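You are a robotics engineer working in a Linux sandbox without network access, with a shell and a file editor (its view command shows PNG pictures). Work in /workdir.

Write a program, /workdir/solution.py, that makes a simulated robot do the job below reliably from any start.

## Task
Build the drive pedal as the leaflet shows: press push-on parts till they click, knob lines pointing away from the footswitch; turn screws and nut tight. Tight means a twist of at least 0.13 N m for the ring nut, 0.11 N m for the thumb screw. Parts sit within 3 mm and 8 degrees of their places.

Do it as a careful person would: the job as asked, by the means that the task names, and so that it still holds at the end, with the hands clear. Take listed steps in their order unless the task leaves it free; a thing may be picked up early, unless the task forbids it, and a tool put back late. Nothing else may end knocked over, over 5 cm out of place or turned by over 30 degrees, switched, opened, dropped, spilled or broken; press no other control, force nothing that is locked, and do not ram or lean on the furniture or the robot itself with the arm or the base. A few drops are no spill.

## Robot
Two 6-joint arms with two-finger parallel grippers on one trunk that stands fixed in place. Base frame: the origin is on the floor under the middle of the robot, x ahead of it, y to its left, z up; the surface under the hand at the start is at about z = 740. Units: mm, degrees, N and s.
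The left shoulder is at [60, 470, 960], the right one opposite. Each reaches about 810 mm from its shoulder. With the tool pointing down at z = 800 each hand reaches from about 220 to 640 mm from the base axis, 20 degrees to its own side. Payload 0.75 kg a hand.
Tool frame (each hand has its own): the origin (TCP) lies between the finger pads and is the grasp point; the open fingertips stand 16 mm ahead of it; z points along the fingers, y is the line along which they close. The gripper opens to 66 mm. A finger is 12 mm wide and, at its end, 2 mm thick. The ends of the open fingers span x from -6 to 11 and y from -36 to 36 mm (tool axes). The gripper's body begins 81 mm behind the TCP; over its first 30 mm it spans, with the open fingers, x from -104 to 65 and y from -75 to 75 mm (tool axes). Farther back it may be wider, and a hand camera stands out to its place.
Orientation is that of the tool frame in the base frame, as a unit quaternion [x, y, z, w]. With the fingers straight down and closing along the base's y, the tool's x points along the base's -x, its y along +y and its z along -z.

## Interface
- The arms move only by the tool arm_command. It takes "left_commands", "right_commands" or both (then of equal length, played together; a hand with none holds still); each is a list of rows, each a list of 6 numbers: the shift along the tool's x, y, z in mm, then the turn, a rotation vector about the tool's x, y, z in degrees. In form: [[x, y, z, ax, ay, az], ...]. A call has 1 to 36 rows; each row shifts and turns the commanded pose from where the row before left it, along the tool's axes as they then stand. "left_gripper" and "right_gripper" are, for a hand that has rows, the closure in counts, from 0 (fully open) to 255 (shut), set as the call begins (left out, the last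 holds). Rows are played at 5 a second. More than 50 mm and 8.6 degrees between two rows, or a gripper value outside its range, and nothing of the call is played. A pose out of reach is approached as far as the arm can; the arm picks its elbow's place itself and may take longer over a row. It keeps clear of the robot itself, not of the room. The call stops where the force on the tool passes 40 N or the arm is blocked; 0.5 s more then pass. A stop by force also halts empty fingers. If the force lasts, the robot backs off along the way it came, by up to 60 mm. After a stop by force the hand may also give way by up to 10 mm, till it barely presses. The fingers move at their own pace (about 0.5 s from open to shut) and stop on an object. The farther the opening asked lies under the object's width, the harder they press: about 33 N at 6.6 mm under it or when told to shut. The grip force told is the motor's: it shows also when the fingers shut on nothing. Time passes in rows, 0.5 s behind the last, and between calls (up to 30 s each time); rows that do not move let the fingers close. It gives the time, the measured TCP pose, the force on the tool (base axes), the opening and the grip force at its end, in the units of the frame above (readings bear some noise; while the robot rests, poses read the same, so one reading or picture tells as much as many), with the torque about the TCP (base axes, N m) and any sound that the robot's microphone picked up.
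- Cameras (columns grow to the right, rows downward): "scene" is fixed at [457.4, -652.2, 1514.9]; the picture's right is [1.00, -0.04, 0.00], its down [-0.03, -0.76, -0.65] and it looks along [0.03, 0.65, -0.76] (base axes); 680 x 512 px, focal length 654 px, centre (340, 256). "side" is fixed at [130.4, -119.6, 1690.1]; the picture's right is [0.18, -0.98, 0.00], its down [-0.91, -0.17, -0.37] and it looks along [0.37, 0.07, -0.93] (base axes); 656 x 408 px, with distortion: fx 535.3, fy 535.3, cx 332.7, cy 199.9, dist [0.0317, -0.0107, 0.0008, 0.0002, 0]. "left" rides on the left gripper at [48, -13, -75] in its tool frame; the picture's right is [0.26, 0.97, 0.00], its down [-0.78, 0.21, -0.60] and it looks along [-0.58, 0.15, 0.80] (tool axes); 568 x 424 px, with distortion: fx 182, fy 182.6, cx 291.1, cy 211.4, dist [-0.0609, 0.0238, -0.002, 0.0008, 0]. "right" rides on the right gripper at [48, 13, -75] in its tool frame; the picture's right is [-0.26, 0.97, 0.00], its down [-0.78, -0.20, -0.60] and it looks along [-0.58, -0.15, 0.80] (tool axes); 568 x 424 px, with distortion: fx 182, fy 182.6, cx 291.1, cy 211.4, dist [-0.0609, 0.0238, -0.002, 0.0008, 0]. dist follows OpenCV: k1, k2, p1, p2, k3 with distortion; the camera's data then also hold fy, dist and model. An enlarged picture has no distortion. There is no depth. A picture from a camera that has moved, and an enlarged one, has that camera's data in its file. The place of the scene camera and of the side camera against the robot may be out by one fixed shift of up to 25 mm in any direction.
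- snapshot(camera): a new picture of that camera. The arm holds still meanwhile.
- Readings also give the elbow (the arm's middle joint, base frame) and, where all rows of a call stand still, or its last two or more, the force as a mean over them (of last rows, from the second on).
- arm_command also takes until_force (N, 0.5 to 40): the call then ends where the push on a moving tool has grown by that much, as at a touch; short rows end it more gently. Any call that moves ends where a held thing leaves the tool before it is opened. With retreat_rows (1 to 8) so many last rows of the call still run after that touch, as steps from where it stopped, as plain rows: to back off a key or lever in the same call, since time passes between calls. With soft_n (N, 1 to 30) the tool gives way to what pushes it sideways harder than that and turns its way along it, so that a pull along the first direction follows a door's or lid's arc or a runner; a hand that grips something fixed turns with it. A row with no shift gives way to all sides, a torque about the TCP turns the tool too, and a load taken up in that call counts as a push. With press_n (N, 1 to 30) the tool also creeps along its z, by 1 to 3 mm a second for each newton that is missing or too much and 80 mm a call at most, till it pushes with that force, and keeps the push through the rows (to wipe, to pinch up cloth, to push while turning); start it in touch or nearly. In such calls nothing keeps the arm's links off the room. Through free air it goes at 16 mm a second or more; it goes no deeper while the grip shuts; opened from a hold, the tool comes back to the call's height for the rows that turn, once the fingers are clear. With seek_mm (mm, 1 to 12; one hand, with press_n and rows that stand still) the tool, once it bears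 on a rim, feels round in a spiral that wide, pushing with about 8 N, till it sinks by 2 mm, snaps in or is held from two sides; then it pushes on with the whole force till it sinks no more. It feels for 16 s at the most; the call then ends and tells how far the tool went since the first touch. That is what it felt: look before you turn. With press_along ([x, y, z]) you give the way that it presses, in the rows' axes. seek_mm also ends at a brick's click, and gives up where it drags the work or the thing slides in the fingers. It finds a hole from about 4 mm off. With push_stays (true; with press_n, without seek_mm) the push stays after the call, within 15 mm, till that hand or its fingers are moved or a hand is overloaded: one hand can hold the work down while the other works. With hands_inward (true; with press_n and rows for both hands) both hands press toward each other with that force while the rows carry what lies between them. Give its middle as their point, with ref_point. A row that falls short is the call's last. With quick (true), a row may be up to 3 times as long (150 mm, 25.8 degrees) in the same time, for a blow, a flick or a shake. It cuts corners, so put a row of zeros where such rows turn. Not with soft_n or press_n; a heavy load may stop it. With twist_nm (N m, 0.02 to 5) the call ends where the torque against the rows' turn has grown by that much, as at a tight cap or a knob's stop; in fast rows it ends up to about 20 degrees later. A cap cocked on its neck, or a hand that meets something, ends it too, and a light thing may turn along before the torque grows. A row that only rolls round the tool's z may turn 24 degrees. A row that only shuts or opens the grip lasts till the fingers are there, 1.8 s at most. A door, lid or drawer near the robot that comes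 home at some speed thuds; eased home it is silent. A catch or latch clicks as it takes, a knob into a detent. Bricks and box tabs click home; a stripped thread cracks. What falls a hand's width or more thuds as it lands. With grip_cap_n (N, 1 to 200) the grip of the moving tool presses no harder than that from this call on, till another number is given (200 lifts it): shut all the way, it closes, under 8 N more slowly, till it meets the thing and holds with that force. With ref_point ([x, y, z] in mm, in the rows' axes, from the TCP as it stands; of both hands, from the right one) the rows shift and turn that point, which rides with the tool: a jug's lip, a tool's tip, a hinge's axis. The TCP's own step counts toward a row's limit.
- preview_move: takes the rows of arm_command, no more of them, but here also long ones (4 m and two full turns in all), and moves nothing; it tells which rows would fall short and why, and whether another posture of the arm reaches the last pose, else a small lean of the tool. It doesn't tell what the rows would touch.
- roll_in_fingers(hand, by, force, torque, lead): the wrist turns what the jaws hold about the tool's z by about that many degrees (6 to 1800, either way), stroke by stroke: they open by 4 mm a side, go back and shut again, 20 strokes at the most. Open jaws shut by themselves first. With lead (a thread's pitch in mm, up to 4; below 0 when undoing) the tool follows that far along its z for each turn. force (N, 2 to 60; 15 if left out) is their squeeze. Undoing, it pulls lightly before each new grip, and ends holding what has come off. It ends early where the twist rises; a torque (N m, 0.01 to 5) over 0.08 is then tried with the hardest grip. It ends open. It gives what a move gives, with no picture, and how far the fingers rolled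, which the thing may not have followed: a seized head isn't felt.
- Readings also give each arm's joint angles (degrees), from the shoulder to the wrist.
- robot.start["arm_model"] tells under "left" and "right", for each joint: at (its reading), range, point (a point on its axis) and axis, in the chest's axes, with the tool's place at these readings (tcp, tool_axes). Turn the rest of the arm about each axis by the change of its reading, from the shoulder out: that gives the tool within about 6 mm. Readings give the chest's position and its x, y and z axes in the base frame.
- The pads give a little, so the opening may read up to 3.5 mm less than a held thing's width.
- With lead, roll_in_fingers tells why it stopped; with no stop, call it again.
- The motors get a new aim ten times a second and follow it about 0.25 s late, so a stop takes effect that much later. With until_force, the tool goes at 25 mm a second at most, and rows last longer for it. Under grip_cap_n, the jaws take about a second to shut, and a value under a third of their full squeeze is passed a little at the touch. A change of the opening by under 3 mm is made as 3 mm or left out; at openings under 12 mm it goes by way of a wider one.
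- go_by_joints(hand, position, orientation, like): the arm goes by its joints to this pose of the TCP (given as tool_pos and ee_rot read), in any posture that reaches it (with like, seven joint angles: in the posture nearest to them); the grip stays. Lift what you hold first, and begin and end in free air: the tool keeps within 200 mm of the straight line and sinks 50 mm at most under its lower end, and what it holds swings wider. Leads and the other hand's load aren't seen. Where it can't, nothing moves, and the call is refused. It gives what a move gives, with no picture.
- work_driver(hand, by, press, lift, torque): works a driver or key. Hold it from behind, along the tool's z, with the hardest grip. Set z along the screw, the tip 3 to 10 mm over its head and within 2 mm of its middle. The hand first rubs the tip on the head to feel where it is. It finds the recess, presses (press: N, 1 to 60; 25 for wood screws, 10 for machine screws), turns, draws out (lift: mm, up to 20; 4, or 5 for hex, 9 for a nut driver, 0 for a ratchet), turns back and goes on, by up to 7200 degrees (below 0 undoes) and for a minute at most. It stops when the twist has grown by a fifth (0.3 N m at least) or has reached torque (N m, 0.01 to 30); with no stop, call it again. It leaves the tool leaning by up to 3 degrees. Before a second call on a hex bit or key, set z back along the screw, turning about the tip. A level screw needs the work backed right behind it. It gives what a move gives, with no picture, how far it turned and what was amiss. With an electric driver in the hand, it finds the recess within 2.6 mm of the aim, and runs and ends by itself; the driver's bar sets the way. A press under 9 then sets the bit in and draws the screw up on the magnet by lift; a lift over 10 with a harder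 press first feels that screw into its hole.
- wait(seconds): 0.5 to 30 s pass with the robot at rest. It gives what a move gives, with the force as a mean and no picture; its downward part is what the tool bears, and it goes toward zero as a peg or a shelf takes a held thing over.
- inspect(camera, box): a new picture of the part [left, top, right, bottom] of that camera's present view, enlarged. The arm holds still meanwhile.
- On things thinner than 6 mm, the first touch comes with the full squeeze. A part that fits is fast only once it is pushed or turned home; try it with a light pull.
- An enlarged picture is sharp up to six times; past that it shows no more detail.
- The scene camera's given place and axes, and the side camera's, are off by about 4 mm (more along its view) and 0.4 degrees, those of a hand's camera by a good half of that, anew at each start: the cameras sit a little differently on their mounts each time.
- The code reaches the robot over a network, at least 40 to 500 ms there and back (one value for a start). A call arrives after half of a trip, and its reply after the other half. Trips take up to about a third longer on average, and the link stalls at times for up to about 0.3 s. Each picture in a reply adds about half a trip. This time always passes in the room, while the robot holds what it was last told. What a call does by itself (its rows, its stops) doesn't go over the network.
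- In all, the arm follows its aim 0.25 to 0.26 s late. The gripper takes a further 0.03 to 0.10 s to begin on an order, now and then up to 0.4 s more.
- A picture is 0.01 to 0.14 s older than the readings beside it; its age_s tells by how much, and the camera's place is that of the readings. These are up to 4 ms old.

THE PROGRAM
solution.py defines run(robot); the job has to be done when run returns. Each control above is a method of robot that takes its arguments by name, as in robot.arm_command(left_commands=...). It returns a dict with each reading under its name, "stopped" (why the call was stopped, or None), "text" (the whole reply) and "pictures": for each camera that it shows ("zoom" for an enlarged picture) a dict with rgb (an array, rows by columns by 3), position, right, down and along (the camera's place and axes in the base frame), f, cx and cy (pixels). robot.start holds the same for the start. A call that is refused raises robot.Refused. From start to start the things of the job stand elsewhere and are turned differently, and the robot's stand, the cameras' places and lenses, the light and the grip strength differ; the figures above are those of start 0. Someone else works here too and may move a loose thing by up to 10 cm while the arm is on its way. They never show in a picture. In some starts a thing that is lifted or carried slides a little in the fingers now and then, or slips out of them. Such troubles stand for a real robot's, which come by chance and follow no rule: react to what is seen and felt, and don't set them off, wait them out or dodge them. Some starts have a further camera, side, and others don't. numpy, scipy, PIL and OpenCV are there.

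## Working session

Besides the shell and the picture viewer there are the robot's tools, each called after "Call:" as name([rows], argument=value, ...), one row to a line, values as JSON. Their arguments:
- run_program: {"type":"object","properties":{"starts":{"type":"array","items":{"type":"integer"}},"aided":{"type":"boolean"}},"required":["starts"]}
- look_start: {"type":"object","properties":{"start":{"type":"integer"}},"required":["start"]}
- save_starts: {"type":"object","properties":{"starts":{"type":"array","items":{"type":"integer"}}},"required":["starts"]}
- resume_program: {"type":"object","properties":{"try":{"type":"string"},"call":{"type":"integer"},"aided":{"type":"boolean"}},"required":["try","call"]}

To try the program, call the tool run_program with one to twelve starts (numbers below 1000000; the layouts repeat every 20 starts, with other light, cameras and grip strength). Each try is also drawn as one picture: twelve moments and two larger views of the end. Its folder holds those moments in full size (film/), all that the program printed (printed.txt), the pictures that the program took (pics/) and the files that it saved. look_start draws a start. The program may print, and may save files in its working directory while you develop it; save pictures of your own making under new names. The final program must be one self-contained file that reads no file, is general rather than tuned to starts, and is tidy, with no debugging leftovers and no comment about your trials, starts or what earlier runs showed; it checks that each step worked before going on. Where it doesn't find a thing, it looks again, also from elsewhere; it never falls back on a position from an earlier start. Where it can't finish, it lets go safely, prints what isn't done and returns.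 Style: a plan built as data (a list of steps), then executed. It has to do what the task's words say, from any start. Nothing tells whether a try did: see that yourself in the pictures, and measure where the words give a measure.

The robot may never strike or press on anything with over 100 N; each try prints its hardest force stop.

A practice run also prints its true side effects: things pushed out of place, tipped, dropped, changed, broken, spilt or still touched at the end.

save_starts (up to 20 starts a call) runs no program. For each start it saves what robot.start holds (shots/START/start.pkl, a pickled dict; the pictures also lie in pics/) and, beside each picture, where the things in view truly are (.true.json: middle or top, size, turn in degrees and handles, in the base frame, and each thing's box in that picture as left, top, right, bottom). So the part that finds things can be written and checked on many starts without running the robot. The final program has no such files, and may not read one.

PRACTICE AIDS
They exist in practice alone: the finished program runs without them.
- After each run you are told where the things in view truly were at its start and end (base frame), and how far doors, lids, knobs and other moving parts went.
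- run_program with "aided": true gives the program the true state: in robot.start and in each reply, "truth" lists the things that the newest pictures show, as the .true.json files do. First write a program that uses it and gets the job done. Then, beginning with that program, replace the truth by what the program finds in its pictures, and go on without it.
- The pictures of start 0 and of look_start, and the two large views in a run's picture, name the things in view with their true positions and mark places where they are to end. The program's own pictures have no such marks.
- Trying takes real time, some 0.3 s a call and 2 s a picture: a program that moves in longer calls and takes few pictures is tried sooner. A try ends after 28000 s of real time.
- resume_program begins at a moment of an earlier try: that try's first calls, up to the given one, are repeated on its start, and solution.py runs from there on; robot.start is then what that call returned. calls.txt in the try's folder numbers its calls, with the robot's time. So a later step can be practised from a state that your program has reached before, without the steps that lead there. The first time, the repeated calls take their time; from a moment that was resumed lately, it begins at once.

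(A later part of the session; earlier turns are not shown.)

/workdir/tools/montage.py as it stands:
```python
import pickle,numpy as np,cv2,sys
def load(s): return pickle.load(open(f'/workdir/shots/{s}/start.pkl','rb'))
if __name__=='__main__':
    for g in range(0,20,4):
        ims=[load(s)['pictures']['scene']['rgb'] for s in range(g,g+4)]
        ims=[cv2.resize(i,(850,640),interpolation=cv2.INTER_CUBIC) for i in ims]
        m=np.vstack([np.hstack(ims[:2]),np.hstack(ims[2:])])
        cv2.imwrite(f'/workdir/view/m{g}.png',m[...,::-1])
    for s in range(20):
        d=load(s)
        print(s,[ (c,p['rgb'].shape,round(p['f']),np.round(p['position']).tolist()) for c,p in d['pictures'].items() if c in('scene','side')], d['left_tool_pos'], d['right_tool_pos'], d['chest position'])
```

View /workdir/view/m0.png

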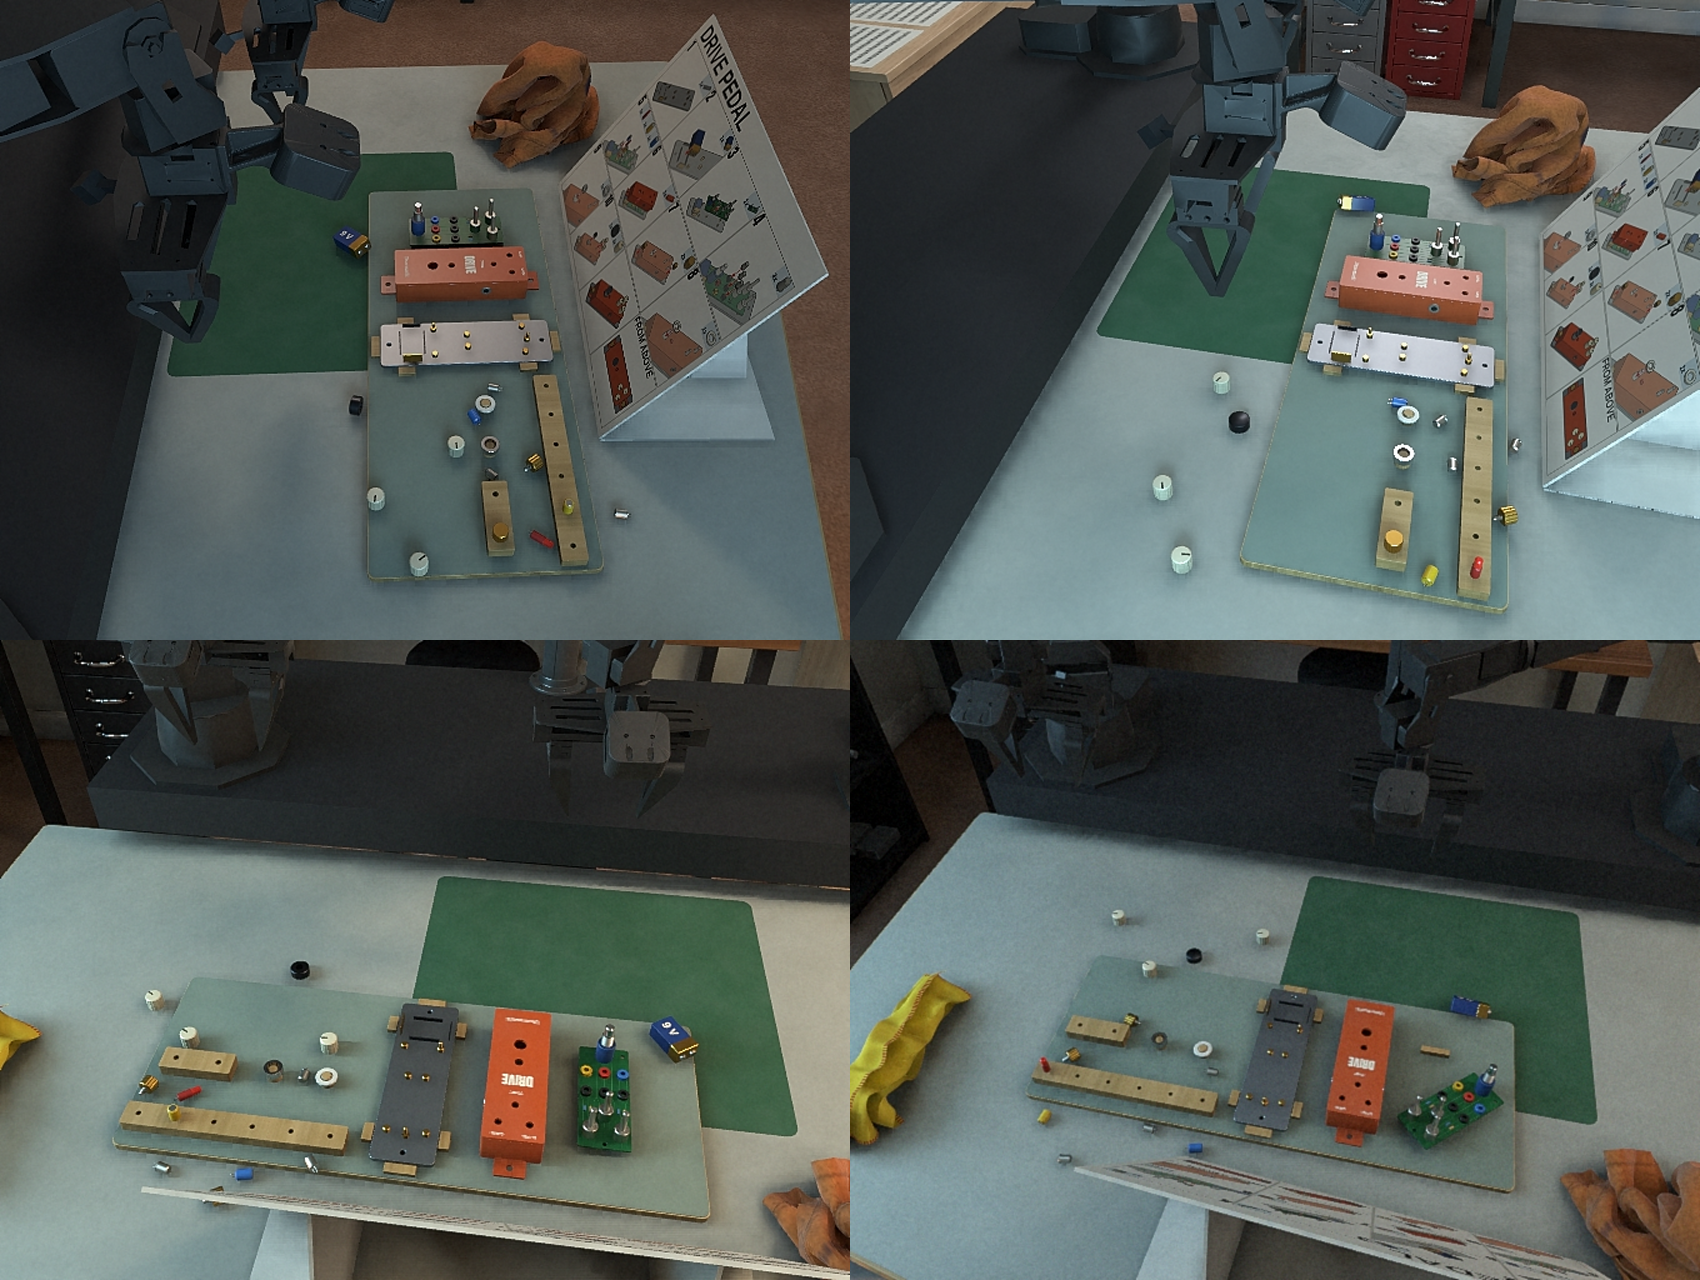

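View /workdir/view/m4.png

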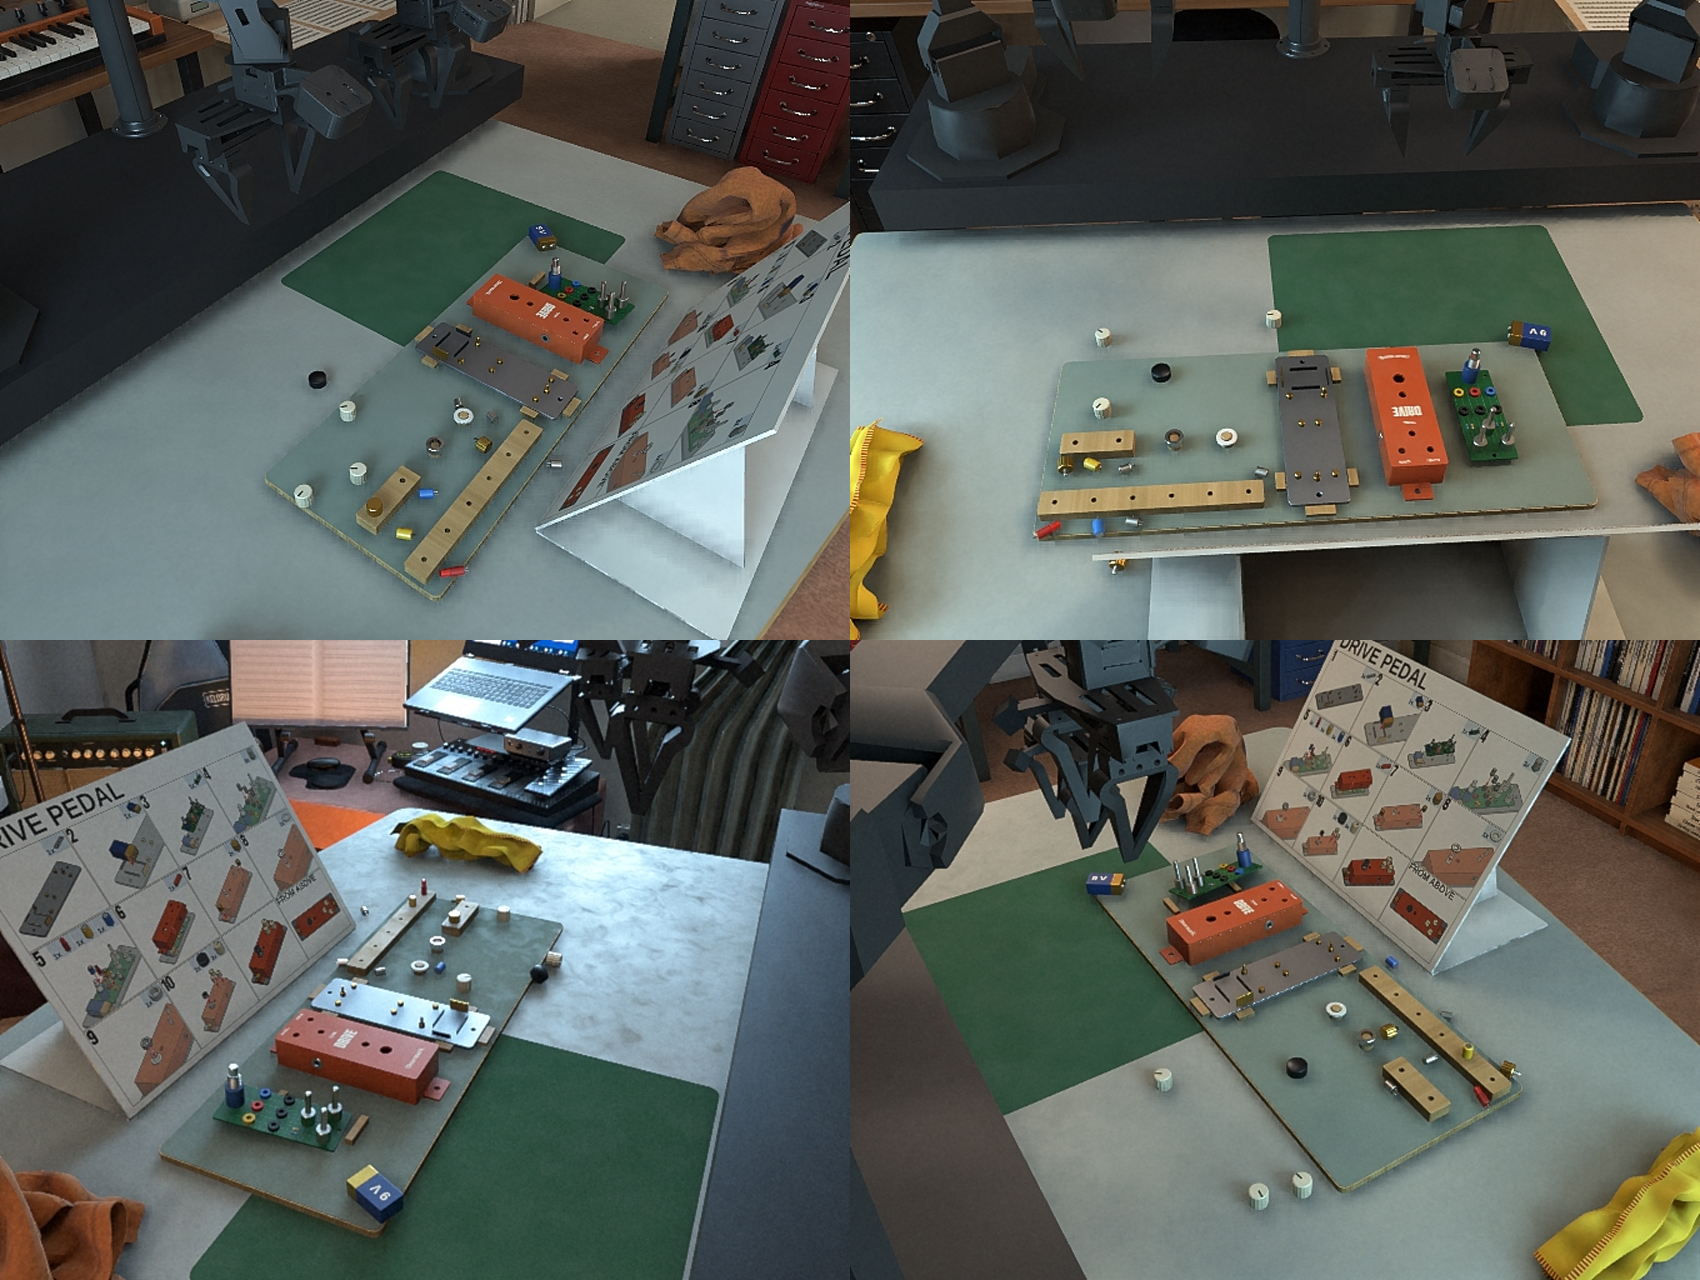

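```bash
cd /workdir && cat > tools/truths.py <<'E'
import json,glob,sys
def truth(s):
    out={}
    for f in glob.glob(f'/workdir/shots/{s}/pics/*.true.json'):
        for t in json.load(open(f))['things']:
            out[(t['name'],tuple(t['centre']))]=t
    return [out[k] for k in sorted(out)]
if __name__=='__main__':
    names=set()
    T={s:truth(s) for s in range(20)}
    for s in T:
        for t in T[s]: names.add(t['name'])
    for n in sorted(names):
        print(n)
        for s in T:
            print('  ',s,' | '.join(f"{int(t['centre'][0])},{int(t['centre'][1])},{int(t['centre'][2])} y{int(t['yaw'])} t{t['tilt']}" for t in T[s] if t['name']==n), end=';')
        print()
E
python3 tools/truths.py
```

```text
block battery
   0 395,115,753 y-48 t12;   1 441,226,756 y-165 t27;   2 446,149,757 y34 t0;   3 406,165,754 y84 t40;   4 444,213,757 y-38 t0;   5 416,215,757 y-109 t0;   6 434,240,757 y-23 t0;   7 434,211,757 y-36 t0;   8 396,172,753 y139 t13;   9 399,159,754 y140 t14;   10 421,126,757 y122 t0;   11 424,192,757 y-92 t0;   12 397,193,752 y78 t21;   13 405,161,755 y-140 t17;   14 425,143,757 y180 t0;   15 358,32,748 y-13 t0;   16 348,26,748 y109 t0;   17 395,177,753 y3 t12;   18 347,38,748 y-77 t0;   19 417,142,757 y11 t0;
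blue capacitor
   0 533,-165,754 y-156 t90;   1 533,-132,754 y88 t90;   2 658,-256,745 y104 t90;   3 667,-126,745 y16 t90;   4 572,-255,754 y33 t90;   5 640,-276,754 y101 t90;   6 523,-114,754 y-47 t90;   7 660,-104,745 y-90 t90;   8 664,-139,745 y-2 t90;   9 638,-130,754 y-81 t90;   10 658,-96,745 y-75 t90;   11 683,-261,745 y72 t90;   12 545,-233,754 y155 t90;   13 597,-174,754 y-2 t90;   14 656,-202,745 y82 t90;   15 643,-231,754 y-86 t90;   16 568,-172,754 y158 t90;   17 516,-273,754 y-159 t90;   18 528,-130,754 y13 t90;   19 583,-196,754 y42 t90;
circuit board
   0 530,126,781 y-90 t0;   1 530,126,781 y-90 t0;   2 530,76,781 y-90 t0;   3 562,150,780 y-134 t7;   4 559,121,780 y-96 t6;   5 530,126,781 y-90 t0;   6 554,190,780 y98 t6;   7 562,152,779 y96 t15;   8 530,126,781 y-90 t0;   9 569,149,781 y69 t10;   10 530,76,781 y-90 t0;   11 530,126,781 y-90 t0;   12 530,126,781 y-90 t0;   13 518,159,779 y81 t10;   14 530,126,781 y-90 t0;   15 547,108,779 y69 t5;   16 530,126,781 y-90 t0;   17 571,141,781 y70 t0;   18 569,138,781 y-75 t7;   19 530,126,781 y-90 t0;
footswitch cap
   0 402,-141,751 y76 t90;   1 378,-184,746 y-115 t0;   2 386,-270,746 y-167 t180;   3 388,-210,746 y154 t0;   4 364,-198,746 y9 t0;   5 445,-223,755 y122 t0;   6 408,-152,751 y-122 t38;   7 462,-197,755 y76 t0;   8 409,-193,751 y82 t40;   9 326,-136,746 y167 t0;   10 432,-246,755 y-139 t0;   11 425,-163,755 y-66 t0;   12 359,-178,746 y-31 t0;   13 339,-108,746 y-18 t0;   14 386,-109,746 y-89 t0;   15 443,-238,755 y65 t0;   16 361,-184,746 y50 t0;   17 418,-166,755 y94 t0;   18 501,-213,755 y107 t0;   19 362,-215,746 y-73 t0;
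nylon washer
   0 545,-150,758 y-90 t0;   1 545,-150,758 y-90 t0;   2 545,-200,758 y-90 t0;   3 545,-150,758 y-90 t0;   4 545,-150,758 y-90 t0;   5 545,-150,758 y-90 t0;   6 545,-100,758 y-90 t0;   7 545,-150,758 y-90 t0;   8 545,-150,758 y-90 t0;   9 545,-150,758 y-90 t0;   10 545,-200,758 y-90 t0;   11 545,-150,758 y-90 t0;   12 545,-150,758 y-90 t0;   13 545,-150,758 y-90 t0;   14 545,-150,758 y-90 t0;   15 545,-200,758 y-90 t0;   16 545,-150,758 y-90 t0;   17 545,-150,758 y-90 t0;   18 545,-150,758 y-90 t0;   19 545,-150,758 y-90 t0;
pedal shell
   0 530,40,766 y-90 t0;   1 530,40,766 y-90 t0;   2 530,-10,766 y-90 t0;   3 530,40,766 y-90 t0;   4 530,40,766 y-90 t0;   5 530,40,766 y-90 t0;   6 530,90,766 y-90 t0;   7 530,40,766 y-90 t0;   8 530,40,766 y-90 t0;   9 530,40,766 y-90 t0;   10 530,-10,766 y-90 t0;   11 530,40,766 y-90 t0;   12 530,40,766 y-90 t0;   13 530,40,766 y-90 t0;   14 530,40,766 y-90 t0;   15 530,-10,766 y-90 t0;   16 530,40,766 y-90 t0;   17 563,25,766 y-93 t0;   18 530,40,766 y-90 t0;   19 501,21,766 y90 t0;
pointer knob
   0 424,-260,757 y173 t0 | 465,-331,757 y-53 t0 | 509,-202,757 y-177 t0;   1 327,-280,748 y-158 t0 | 346,-136,748 y153 t0 | 367,-350,748 y-81 t0;   2 458,-419,748 y149 t0 | 500,-208,757 y-175 t0 | 513,-356,757 y154 t0;   3 335,-124,748 y-157 t0 | 341,-336,748 y-168 t0 | 434,-256,757 y156 t0;   4 434,-221,757 y138 t0 | 473,-334,757 y-176 t0 | 500,-280,757 y125 t0;   5 359,-88,748 y-179 t0 | 378,-295,748 y140 t0 | 496,-285,757 y-128 t0;   6 402,-194,749 y-89 t90 | 482,-88,757 y123 t0 | 495,-267,757 y89 t0;   7 341,-133,748 y51 t0 | 349,-305,748 y175 t0 | 388,-315,748 y9 t0;   8 323,-199,748 y147 t0 | 367,-247,748 y136 t0 | 428,-333,757 y-51 t0;   9 377,-117,748 y-57 t0 | 420,-337,757 y-168 t0 | 512,-394,748 y-64 t0;   10 338,-187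,748 y-159 t0 | 439,-320,757 y140 t0 | 494,-438,748 y30 t0;   11 396,-121,749 y89 t90 | 434,-308,757 y-122 t0 | 438,-416,748 y148 t0;   12 299,-300,748 y48 t0 | 432,-158,757 y-106 t0 | 481,-241,757 y-38 t0;   13 394,-317,749 y-89 t90 | 448,-258,757 y-139 t0 | 448,-144,757 y68 t0;   14 421,-394,748 y-135 t0 | 495,-418,748 y70 t0 | 503,-208,757 y102 t0;   15 426,-351,757 y-21 t0 | 505,-225,757 y71 t0 | 506,-379,757 y97 t0;   16 355,-348,748 y-130 t0 | 431,-190,757 y-173 t0 | 505,-242,757 y-161 t0;   17 369,-223,748 y0 t0 | 405,-327,748 y-115 t0 | 463,-289,757 y-105 t0;   18 314,-246,748 y-83 t0 | 448,-181,757 y-178 t0 | 499,-261,757 y25 t0;   19 357,-129,748 y73 t0 | 377,-284,748 y127 t0 | 439,-407,748 y116 t0;
red lamp
   0 585,-308,753 y54 t90;   1 615,-320,770 y-90 t0;   2 581,-335,753 y39 t90;   3 615,-320,770 y-90 t0;   4 642,-310,753 y-115 t90;   5 641,-326,753 y32 t90;   6 615,-270,770 y-90 t0;   7 595,-329,753 y-16 t90;   8 585,-314,753 y-130 t90;   9 586,-322,753 y-157 t90;   10 615,-370,770 y-90 t0;   11 615,-320,770 y-90 t0;   12 573,-303,753 y53 t90;   13 615,-320,770 y-90 t0;   14 615,-320,770 y-90 t0;   15 521,-349,753 y-28 t90;   16 520,-295,753 y-87 t90;   17 615,-320,770 y-90 t0;   18 591,-330,753 y-13 t90;   19 571,-291,753 y-33 t90;
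ring nut
   0 545,-205,761 y-90 t0;   1 545,-205,761 y-90 t0;   2 545,-255,761 y-90 t0;   3 545,-205,761 y-90 t0;   4 545,-205,761 y-90 t0;   5 545,-205,761 y-90 t0;   6 545,-155,761 y-90 t0;   7 545,-205,761 y-90 t0;   8 545,-205,761 y-90 t0;   9 545,-205,761 y-90 t0;   10 545,-255,761 y-90 t0;   11 545,-205,761 y-90 t0;   12 545,-205,761 y-90 t0;   13 545,-205,761 y-90 t0;   14 545,-205,761 y-90 t0;   15 545,-255,761 y-90 t0;   16 545,-205,761 y-90 t0;   17 545,-205,761 y-90 t0;   18 545,-205,761 y-90 t0;   19 545,-205,761 y-90 t0;
thumb screw
   0 587,-228,757 y124 t90;   1 640,-253,757 y116 t90;   2 686,-273,748 y-149 t90;   3 521,-247,757 y167 t90;   4 582,-170,757 y172 t90;   5 679,-256,748 y-13 t90;   6 545,-213,765 y-90 t0;   7 576,-207,757 y87 t90;   8 664,-219,748 y32 t90;   9 692,-249,748 y172 t90;   10 576,-313,757 y110 t90;   11 675,-214,748 y-140 t90;   12 643,-161,757 y68 t90;   13 646,-189,757 y-134 t90;   14 524,-120,757 y108 t90;   15 571,-183,757 y-45 t90;   16 525,-159,757 y85 t90;   17 639,-131,757 y-101 t90;   18 665,-216,748 y-5 t90;   19 708,-279,748 y-70 t90;
transistor
   0 543,-234,753 y-134 t90 | 559,-126,753 y75 t90 | 674,-281,745 y-11 t90;   1 578,-147,753 y141 t90 | 592,-201,753 y-177 t90 | 654,-156,744 y-17 t90;   2 541,-225,753 y84 t90 | 643,-191,753 y128 t90 | 660,-333,745 y166 t90;   3 571,-133,753 y179 t90 | 654,-181,744 y-3 t90 | 709,-262,745 y-79 t90;   4 529,-136,754 y-28 t90 | 571,-129,754 y-9 t90 | 656,-139,745 y-147 t90;   5 574,-253,753 y-160 t90 | 587,-117,753 y159 t90 | 637,-242,753 y166 t90;   6 586,-78,754 y-65 t90 | 641,-75,754 y-47 t90 | 684,-219,745 y133 t90;   7 527,-270,753 y4 t90 | 587,-260,753 y-93 t90 | 654,-213,745 y45 t90;   8 534,-136,753 y86 t90 | 578,-145,753 y116 t90 | 641,-267,753 y55 t90;   9 569,-153,753 y119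 t90 | 580,-275,753 y99 t90 | 663,-153,744 y-119 t90;   10 526,-197,753 y168 t90 | 627,39,753 y-166 t90 | 709,-318,745 y-94 t90;   11 589,-119,753 y60 t90 | 591,-276,753 y6 t90 | 655,-147,745 y-173 t90;   12 534,-135,754 y-138 t90 | 538,-176,754 y-56 t90 | 575,-226,754 y80 t90;   13 540,-173,753 y-6 t90 | 575,-279,753 y-26 t90 | 692,-245,745 y47 t90;   14 638,-175,754 y89 t90 | 654,77,745 y-128 t90 | 664,-253,745 y-56 t90;   15 567,-322,753 y-108 t90 | 578,-59,753 y-140 t90 | 696,-297,745 y104 t90;   16 572,-219,754 y162 t90 | 657,-265,745 y-163 t90 | 658,-192,745 y56 t90;   17 571,-234,753 y-141 t90 | 574,-126,753 y104 t90 | 588,-211,753 y101 t90;   18 587,-198,753 y-4 t90 | 591,-124,753 y-6 t90 | 663,-99,744 y-31 t90;   19 529,-123,753 y-62 t90 | 660,-181,745 y-11 t90 | 673,-271,745 y-26 t90;
yellow capacitor
   0 615,-282,766 y-90 t0;   1 578,-326,754 y162 t90;   2 615,-332,766 y-90 t0;   3 668,-304,745 y84 t90;   4 583,-305,754 y24 t90;   5 569,-288,754 y150 t90;   6 615,-232,766 y-90 t0;   7 615,-282,766 y-90 t0;   8 659,-298,745 y2 t90;   9 615,-282,766 y-90 t0;   10 579,-369,754 y-118 t90;   11 615,-282,766 y-90 t0;   12 638,-293,754 y129 t90;   13 653,-338,745 y165 t90;   14 575,-284,754 y-133 t90;   15 615,-332,766 y-90 t0;   16 615,-282,766 y-90 t0;   17 565,-288,754 y145 t90;   18 695,-282,745 y-18 t90;   19 615,-282,766 y-90 t0;
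```

```bash
cd /workdir && cat > tools/m2.py <<'E'
import sys; sys.path.insert(0,'/workdir/tools')
from montage import *
ims=[]
for s in range(20):
    i=load(s)['pictures']['side']['rgb'].copy()
    cv2.putText(i,str(s),(10,30),0,1,(255,255,0),2)
    ims.append(cv2.resize(i,(440,274),interpolation=cv2.INTER_AREA))
m=np.vstack([np.hstack(ims[k:k+4]) for k in range(0,20,4)])
cv2.imwrite('/workdir/view/side.png',m[...,::-1])
E
python3 tools/m2.py
```

```text
(no output)
```

View /workdir/view/side.png

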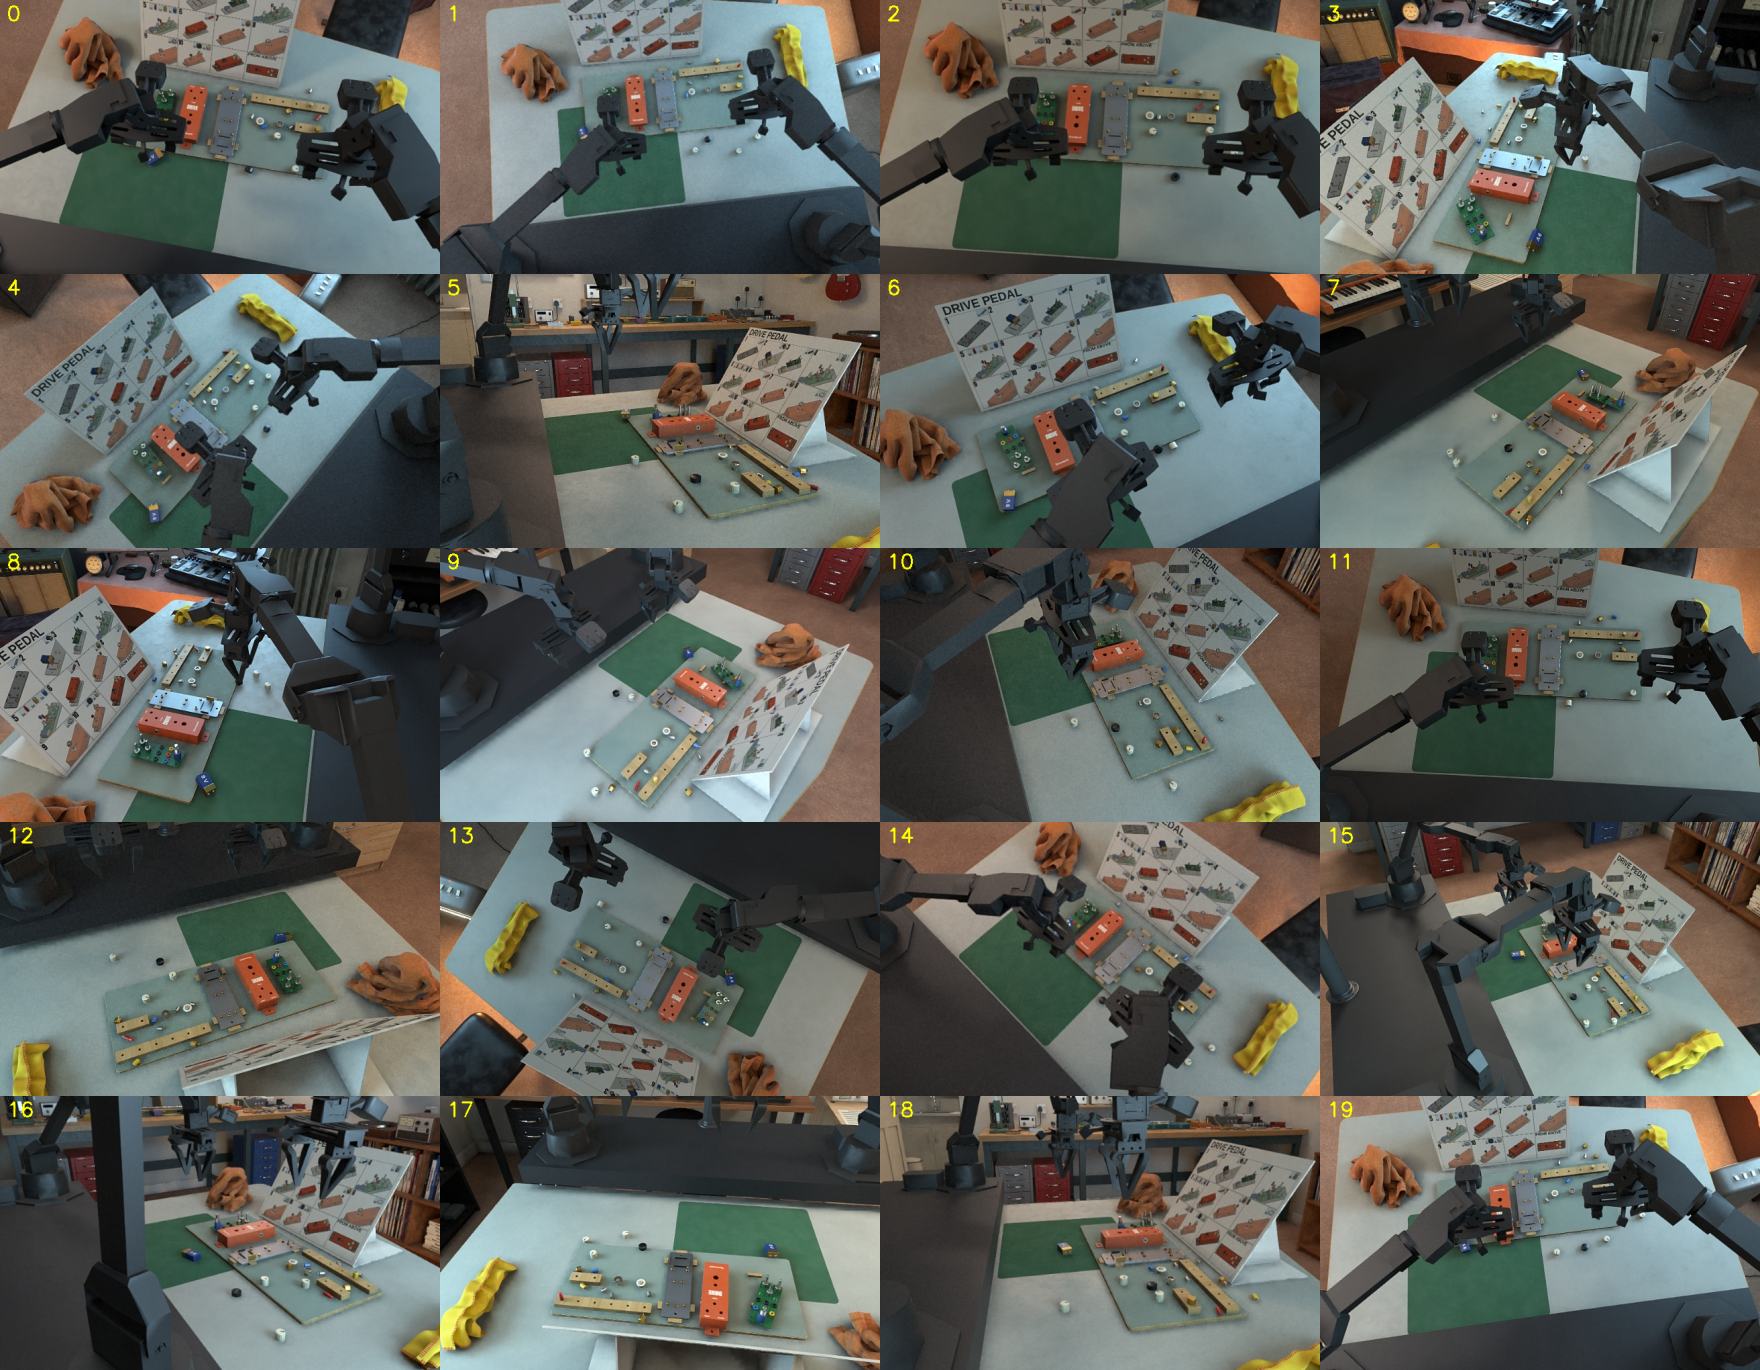

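```bash
cd /workdir && cat > solution.py <<'E'
import numpy as np, cv2, time
def run(robot):
    k=0
    for box in [(80,10,330,200),(80,40,200,130),(180,15,300,105),(95,90,215,180),(195,65,315,155),(110,130,230,220),(210,110,330,200)]:
        r=robot.inspect(camera='side',box=list(box))
        p=r['pictures']['zoom']
        print(r['text']); print({k:(v.shape if k=='rgb' else v) for k,v in p.items()})
    print([m for m in dir(robot)])
    print(robot.start.keys())
E
```

```text
(no output)
```

Call:
run_program(starts=[6], aided=true)

```text
start 6: the program ran to its end; ended at 4 s after 7 calls; force stops 0; side effects: none; picture: runs/002_start6/film.png
truly, at the start (base frame, mm): block battery middle [434.0, 240.0, 757.0], turned -23.0 degrees; circuit board middle [554.0, 190.0, 780.0], turned 98.0 degrees; pedal shell middle [530.0, 90.0, 766.0], turned -90.0 degrees; nylon washer middle [545.0, -100.0, 758.0], turned -90.0 degrees; transistor middle [641.0, -75.0, 754.0], turned -47.0 degrees; transistor middle [586.0, -78.0, 754.0], turned -65.0 degrees; transistor middle [684.0, -219.0, 745.0], turned 133.0 degrees; blue capacitor middle [523.0, -114.0, 754.0], turned -47.0 degrees; yellow capacitor middle [615.0, -232.0, 766.0], turned -90.0 degrees; red lamp middle [615.0, -270.0, 770.0], turned -90.0 degrees; ring nut middle [545.0, -155.0, 761.0], turned -90.0 degrees; footswitch cap middle [408.0, -152.0, 751.0], turned -122.0 degrees; pointer knob middle [482.0, -88.0, 757.0], turned 123.0 degrees; pointer knob middle [402.0, -194.0, 749.0], turned -89.0 degrees; pointer knob middle [495.0, -267.0, 757.0], turned 89.0 degrees; thumb screw middle [545.0, -213.0, 765.0], turned -90.0 degrees
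truly, at the end (base frame, mm): block battery middle [434.0, 240.0, 757.0], turned -23.0 degrees; circuit board middle [554.0, 190.0, 780.0], turned 98.0 degrees; pedal shell middle [530.0, 90.0, 766.0], turned -90.0 degrees; nylon washer middle [545.0, -100.0, 758.0], turned -90.0 degrees; transistor middle [641.0, -75.0, 754.0], turned -47.0 degrees; transistor middle [586.0, -78.0, 754.0], turned -65.0 degrees; transistor middle [684.0, -219.0, 745.0], turned 133.0 degrees; blue capacitor middle [523.0, -114.0, 754.0], turned -47.0 degrees; yellow capacitor middle [615.0, -232.0, 766.0], turned -90.0 degrees; red lamp middle [615.0, -270.0, 770.0], turned -90.0 degrees; ring nut middle [545.0, -155.0, 761.0], turned -90.0 degrees; footswitch cap middle [408.0, -152.0, 751.0], turned -122.0 degrees; pointer knob middle [482.0, -88.0, 757.0], turned 123.0 degrees; pointer knob middle [402.0, -194.0, 749.0], turned -89.0 degrees; pointer knob middle [495.0, -267.0, 757.0], turned 89.0 degrees; thumb screw middle [545.0, -213.0, 765.0], turned -90.0 degrees
9]), 'along': array([ 0.4092, -0.1772, -0.8951]), 'f': 2519.2, 'cx': 1205.9, 'cy': 730.0, 'age_s': 0.089, 'rgb': (412, 656, 3)}
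4.59 times; it has an f, cx and cy of its own
{'position': array([ 161.9,  107.6, 1665.9]), 'right': array([-0.3974, -0.9176,  0.    ]), 'down': array([-0.8214,  0.3557, -0.4459]), 'along': array([ 0.4092, -0.1772, -0.8951]), 'f': 2523.8, 'cx': 752.1, 'cy': 845.9, 'age_s': 0.078, 'rgb': (412, 656, 3)}
4.58 times; it has an f, cx and cy of its own
{'position': array([ 161.9,  107.6, 1665.9]), 'right': array([-0.3974, -0.9176,  0.    ]), 'down': array([-0.8214,  0.3557, -0.4459]), 'along': array([ 0.4092, -0.1772, -0.8951]), 'f': 2519.2, 'cx': 1138.4, 'cy': 502.4, 'age_s': 0.093, 'rgb': (412, 656, 3)}
4.58 times; it has an f, cx and cy of its own
{'position': array([ 161.9,  107.6, 1665.9]), 'right': array([-0.3974, -0.9176,  0.    ]), 'down': array([-0.8214,  0.3557, -0.4459]), 'along': array([ 0.4092, -0.1772, -0.8951]), 'f': 2516.9, 'cx': 682.8, 'cy': 616.6, 'age_s': 0.047, 'rgb': (412, 656, 3)}
4.58 times; it has an f, cx and cy of its own
{'position': array([ 161.9,  107.6, 1665.9]), 'right': array([-0.3974, -0.9176,  0.    ]), 'down': array([-0.8214,  0.3557, -0.4459]), 'along': array([ 0.4092, -0.1772, -0.8951]), 'f': 2516.9, 'cx': 1069.8, 'cy': 319.6, 'age_s': 0.105, 'rgb': (412, 656, 3)}
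4.58 times; it has an f, cx and cy of its own
{'position': array([ 161.9,  107.6, 1665.9]), 'right': array([-0.3974, -0.9176,  0.    ]), 'down': array([-0.8214,  0.3557, -0.4459]), 'along': array([ 0.4092, -0.1772, -0.8951]), 'f': 2516.9, 'cx': 614.5, 'cy': 411.1, 'age_s': 0.107, 'rgb': (412, 656, 3)}
['Refused', '__class__', '__delattr__', '__dict__', '__dir__', '__doc__', '__eq__', '__firstlineno__', '__format__', '__ge__', '__getattr__', '__getattribute__', '__getstate__', '__gt__', '__hash__', '__init__', '__init_subclass__', '__le__', '__lt__', '__module__', '__ne__', '__new__', '__reduce__', '__reduce_ex__', '__repr__', '__setattr__', '__sizeof__', '__static_attributes__', '__str__', '__subclasshook__', '__weakref__', '_answer', '_n', 'start']
dict_keys(['stopped', 'text', 'clock', 'left_tool_pos', 'left_ee_rot', 'left_wrist_force', 'left_moment', 'left_finger_gap', 'left_finger_force', 'left_joint angles', 'left_elbow', 'right_tool_pos', 'right_ee_rot', 'right_wrist_force', 'right_moment', 'right_finger_gap', 'right_finger_force', 'right_joint angles', 'right_elbow', 'chest position', 'chest axes', 'truth', 'pictures', 'arm_model'])
```

```bash
cd /workdir && ls -R runs/002_start6 | head -50; cat runs/002_start6/calls.txt; python3 -c "
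import cv2,glob,numpy as np
fs=sorted(glob.glob('runs/002_start6/pics/*zoom*.png'))
print(fs)
ims=[cv2.resize(cv2.imread(f),(984,618),interpolation=cv2.INTER_CUBIC) for f in fs[1:7]]
cv2.imwrite('view/leaf.png',np.vstack([np.hstack(ims[i:i+2]) for i in (0,2,4)]))
"
```

```text
runs/002_start6:
calls.txt
film
film.png
pics
printed.txt
solution.py

runs/002_start6/film:
00_0s.png
01_0s.png
02_0s.png
03_0s.png
04_0s.png
05_0s.png
06_4s.png
07_4s.png
08_4s.png
09_4s.png
10_4s.png
11_4s.png

runs/002_start6/pics:
000_left.json
000_left.png
000_right.json
000_right.png
000_scene.json
000_scene.png
000_side.json
000_side.png
001_zoom.json
001_zoom.png
002_zoom.json
002_zoom.png
003_zoom.json
003_zoom.png
004_zoom.json
004_zoom.png
005_zoom.json
005_zoom.png
006_zoom.json
006_zoom.png
007_zoom.json
007_zoom.png
1 0.2 s inspect
2 0.8 s inspect
3 1.6 s inspect
4 2.2 s inspect
5 2.9 s inspect
6 3.5 s inspect
7 4.1 s inspect
['runs/002_start6/pics/001_zoom.png', 'runs/002_start6/pics/002_zoom.png', 'runs/002_start6/pics/003_zoom.png', 'runs/002_start6/pics/004_zoom.png', 'runs/002_start6/pics/005_zoom.png', 'runs/002_start6/pics/006_zoom.png', 'runs/002_start6/pics/007_zoom.png']
```

View /workdir/view/leaf.png

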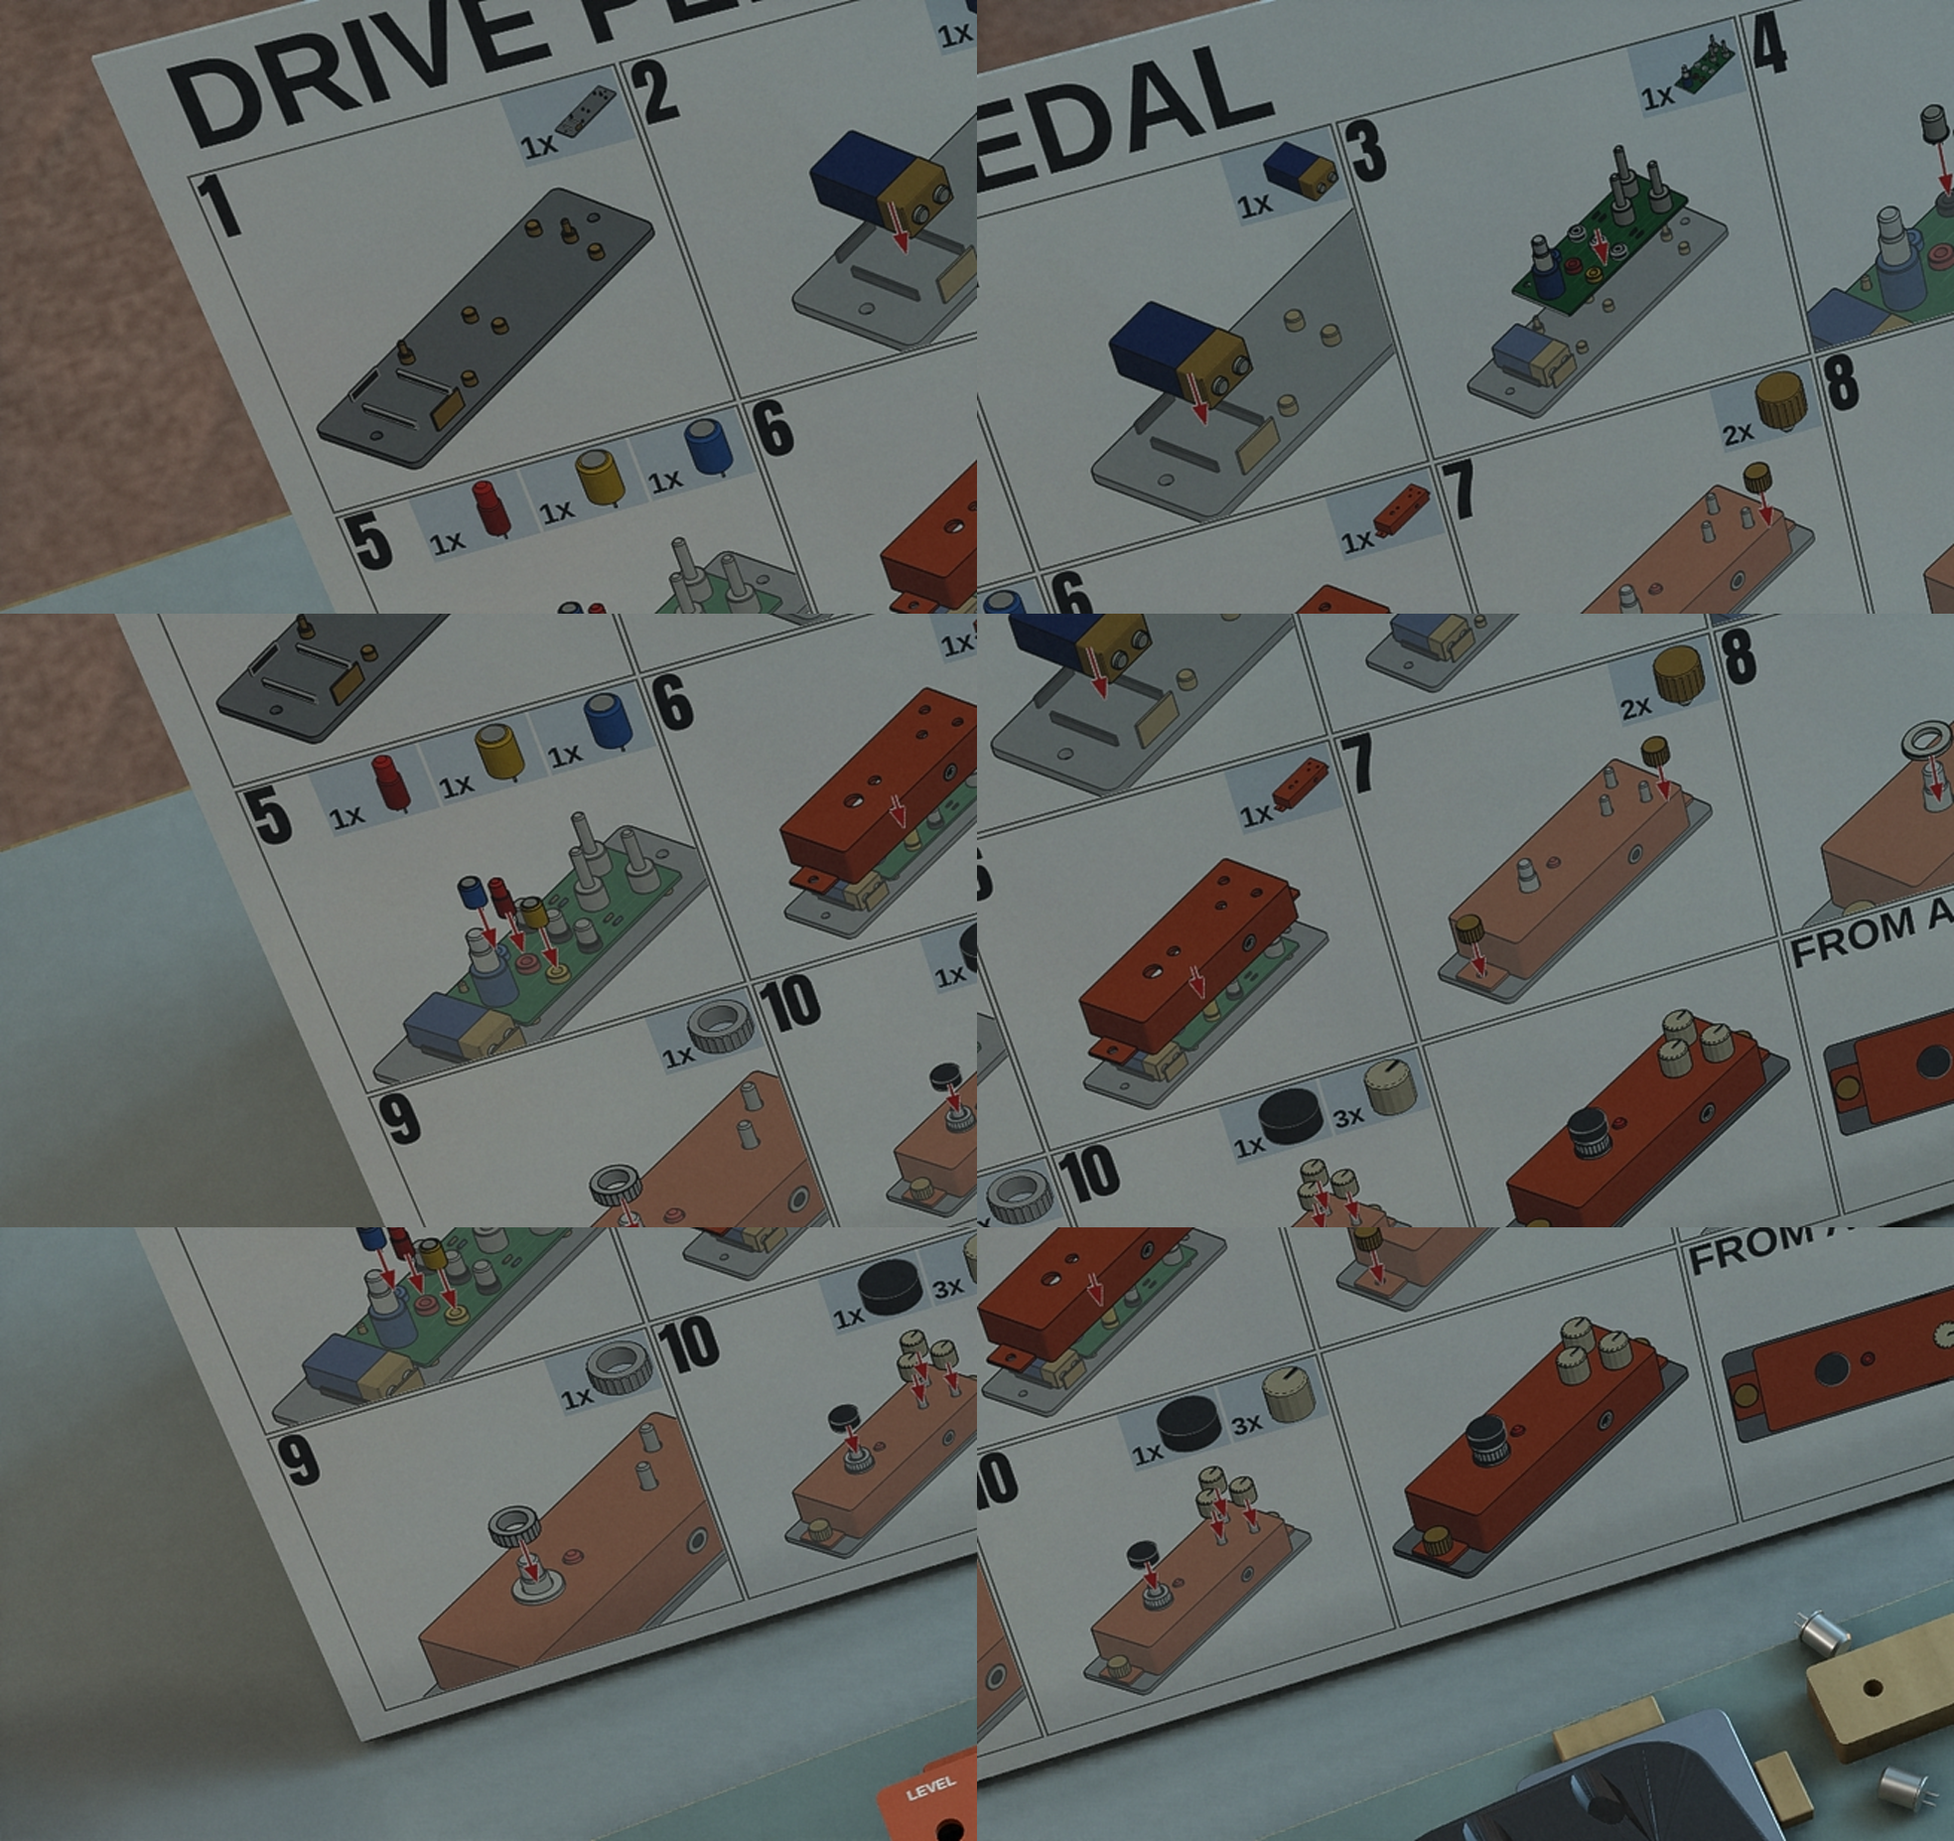

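```bash
cd /workdir && cat > solution.py <<'E'
import numpy as np, cv2, time, os, sys
from scipy.spatial.transform import Rotation as Rot
def proj(p,X):
    d=np.array(X,float)-p['position']
    z=d@p['along']
    return p['cx']+p['f']*(d@p['right'])/z, p['cy']+p['f']*(d@p['down'])/z
def run(robot):
    print(os.getcwd(), os.path.exists('/workdir/tools'), os.cpu_count())
    p=robot.start['pictures']['scene']
    for X in [(470,-45,755),(580,-45,755),(490,126,770),(570,126,770),(480,40,770),(580,40,770),(570,-150,755),(590,-280,755),(416,215,757),(470,-250,755)]:
        u,v=proj(p,X)
        r=robot.inspect(camera='scene',box=[u-56,v-42,u+56,v+42])
    print(r['text'])
    def show(r):
        print(r['clock'],r['right_tool_pos'],r['right_ee_rot'],r['right_wrist_force'],r['right_joint angles'],r['stopped'],list(r.get('pictures',{})))
    show(robot.start)
    r=robot.arm_command(right_commands=[[0,0,0,0,0,0]]); show(r); print(r['text'])
    r=robot.arm_command(right_commands=[[-20,0,40,0,0,0]]*5); show(r)
    r=robot.arm_command(right_commands=[[0,0,0,0,0,0]]*3); show(r)
    for i in range(8):
        r=robot.arm_command(right_commands=[[-1,0,0,0,0,0]]); show(r)
    for i in range(8):
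        r=robot.arm_command(right_commands=[[1,0,0,0,0,0]]); show(r)
    r=robot.preview_move(right_commands=[[-110,190,100,0,0,0]]); print(r['text'])
    r=robot.preview_move(right_commands=[[-200,190,100,0,0,0]]); print(r['text'])
E
```

```text
(no output)
```

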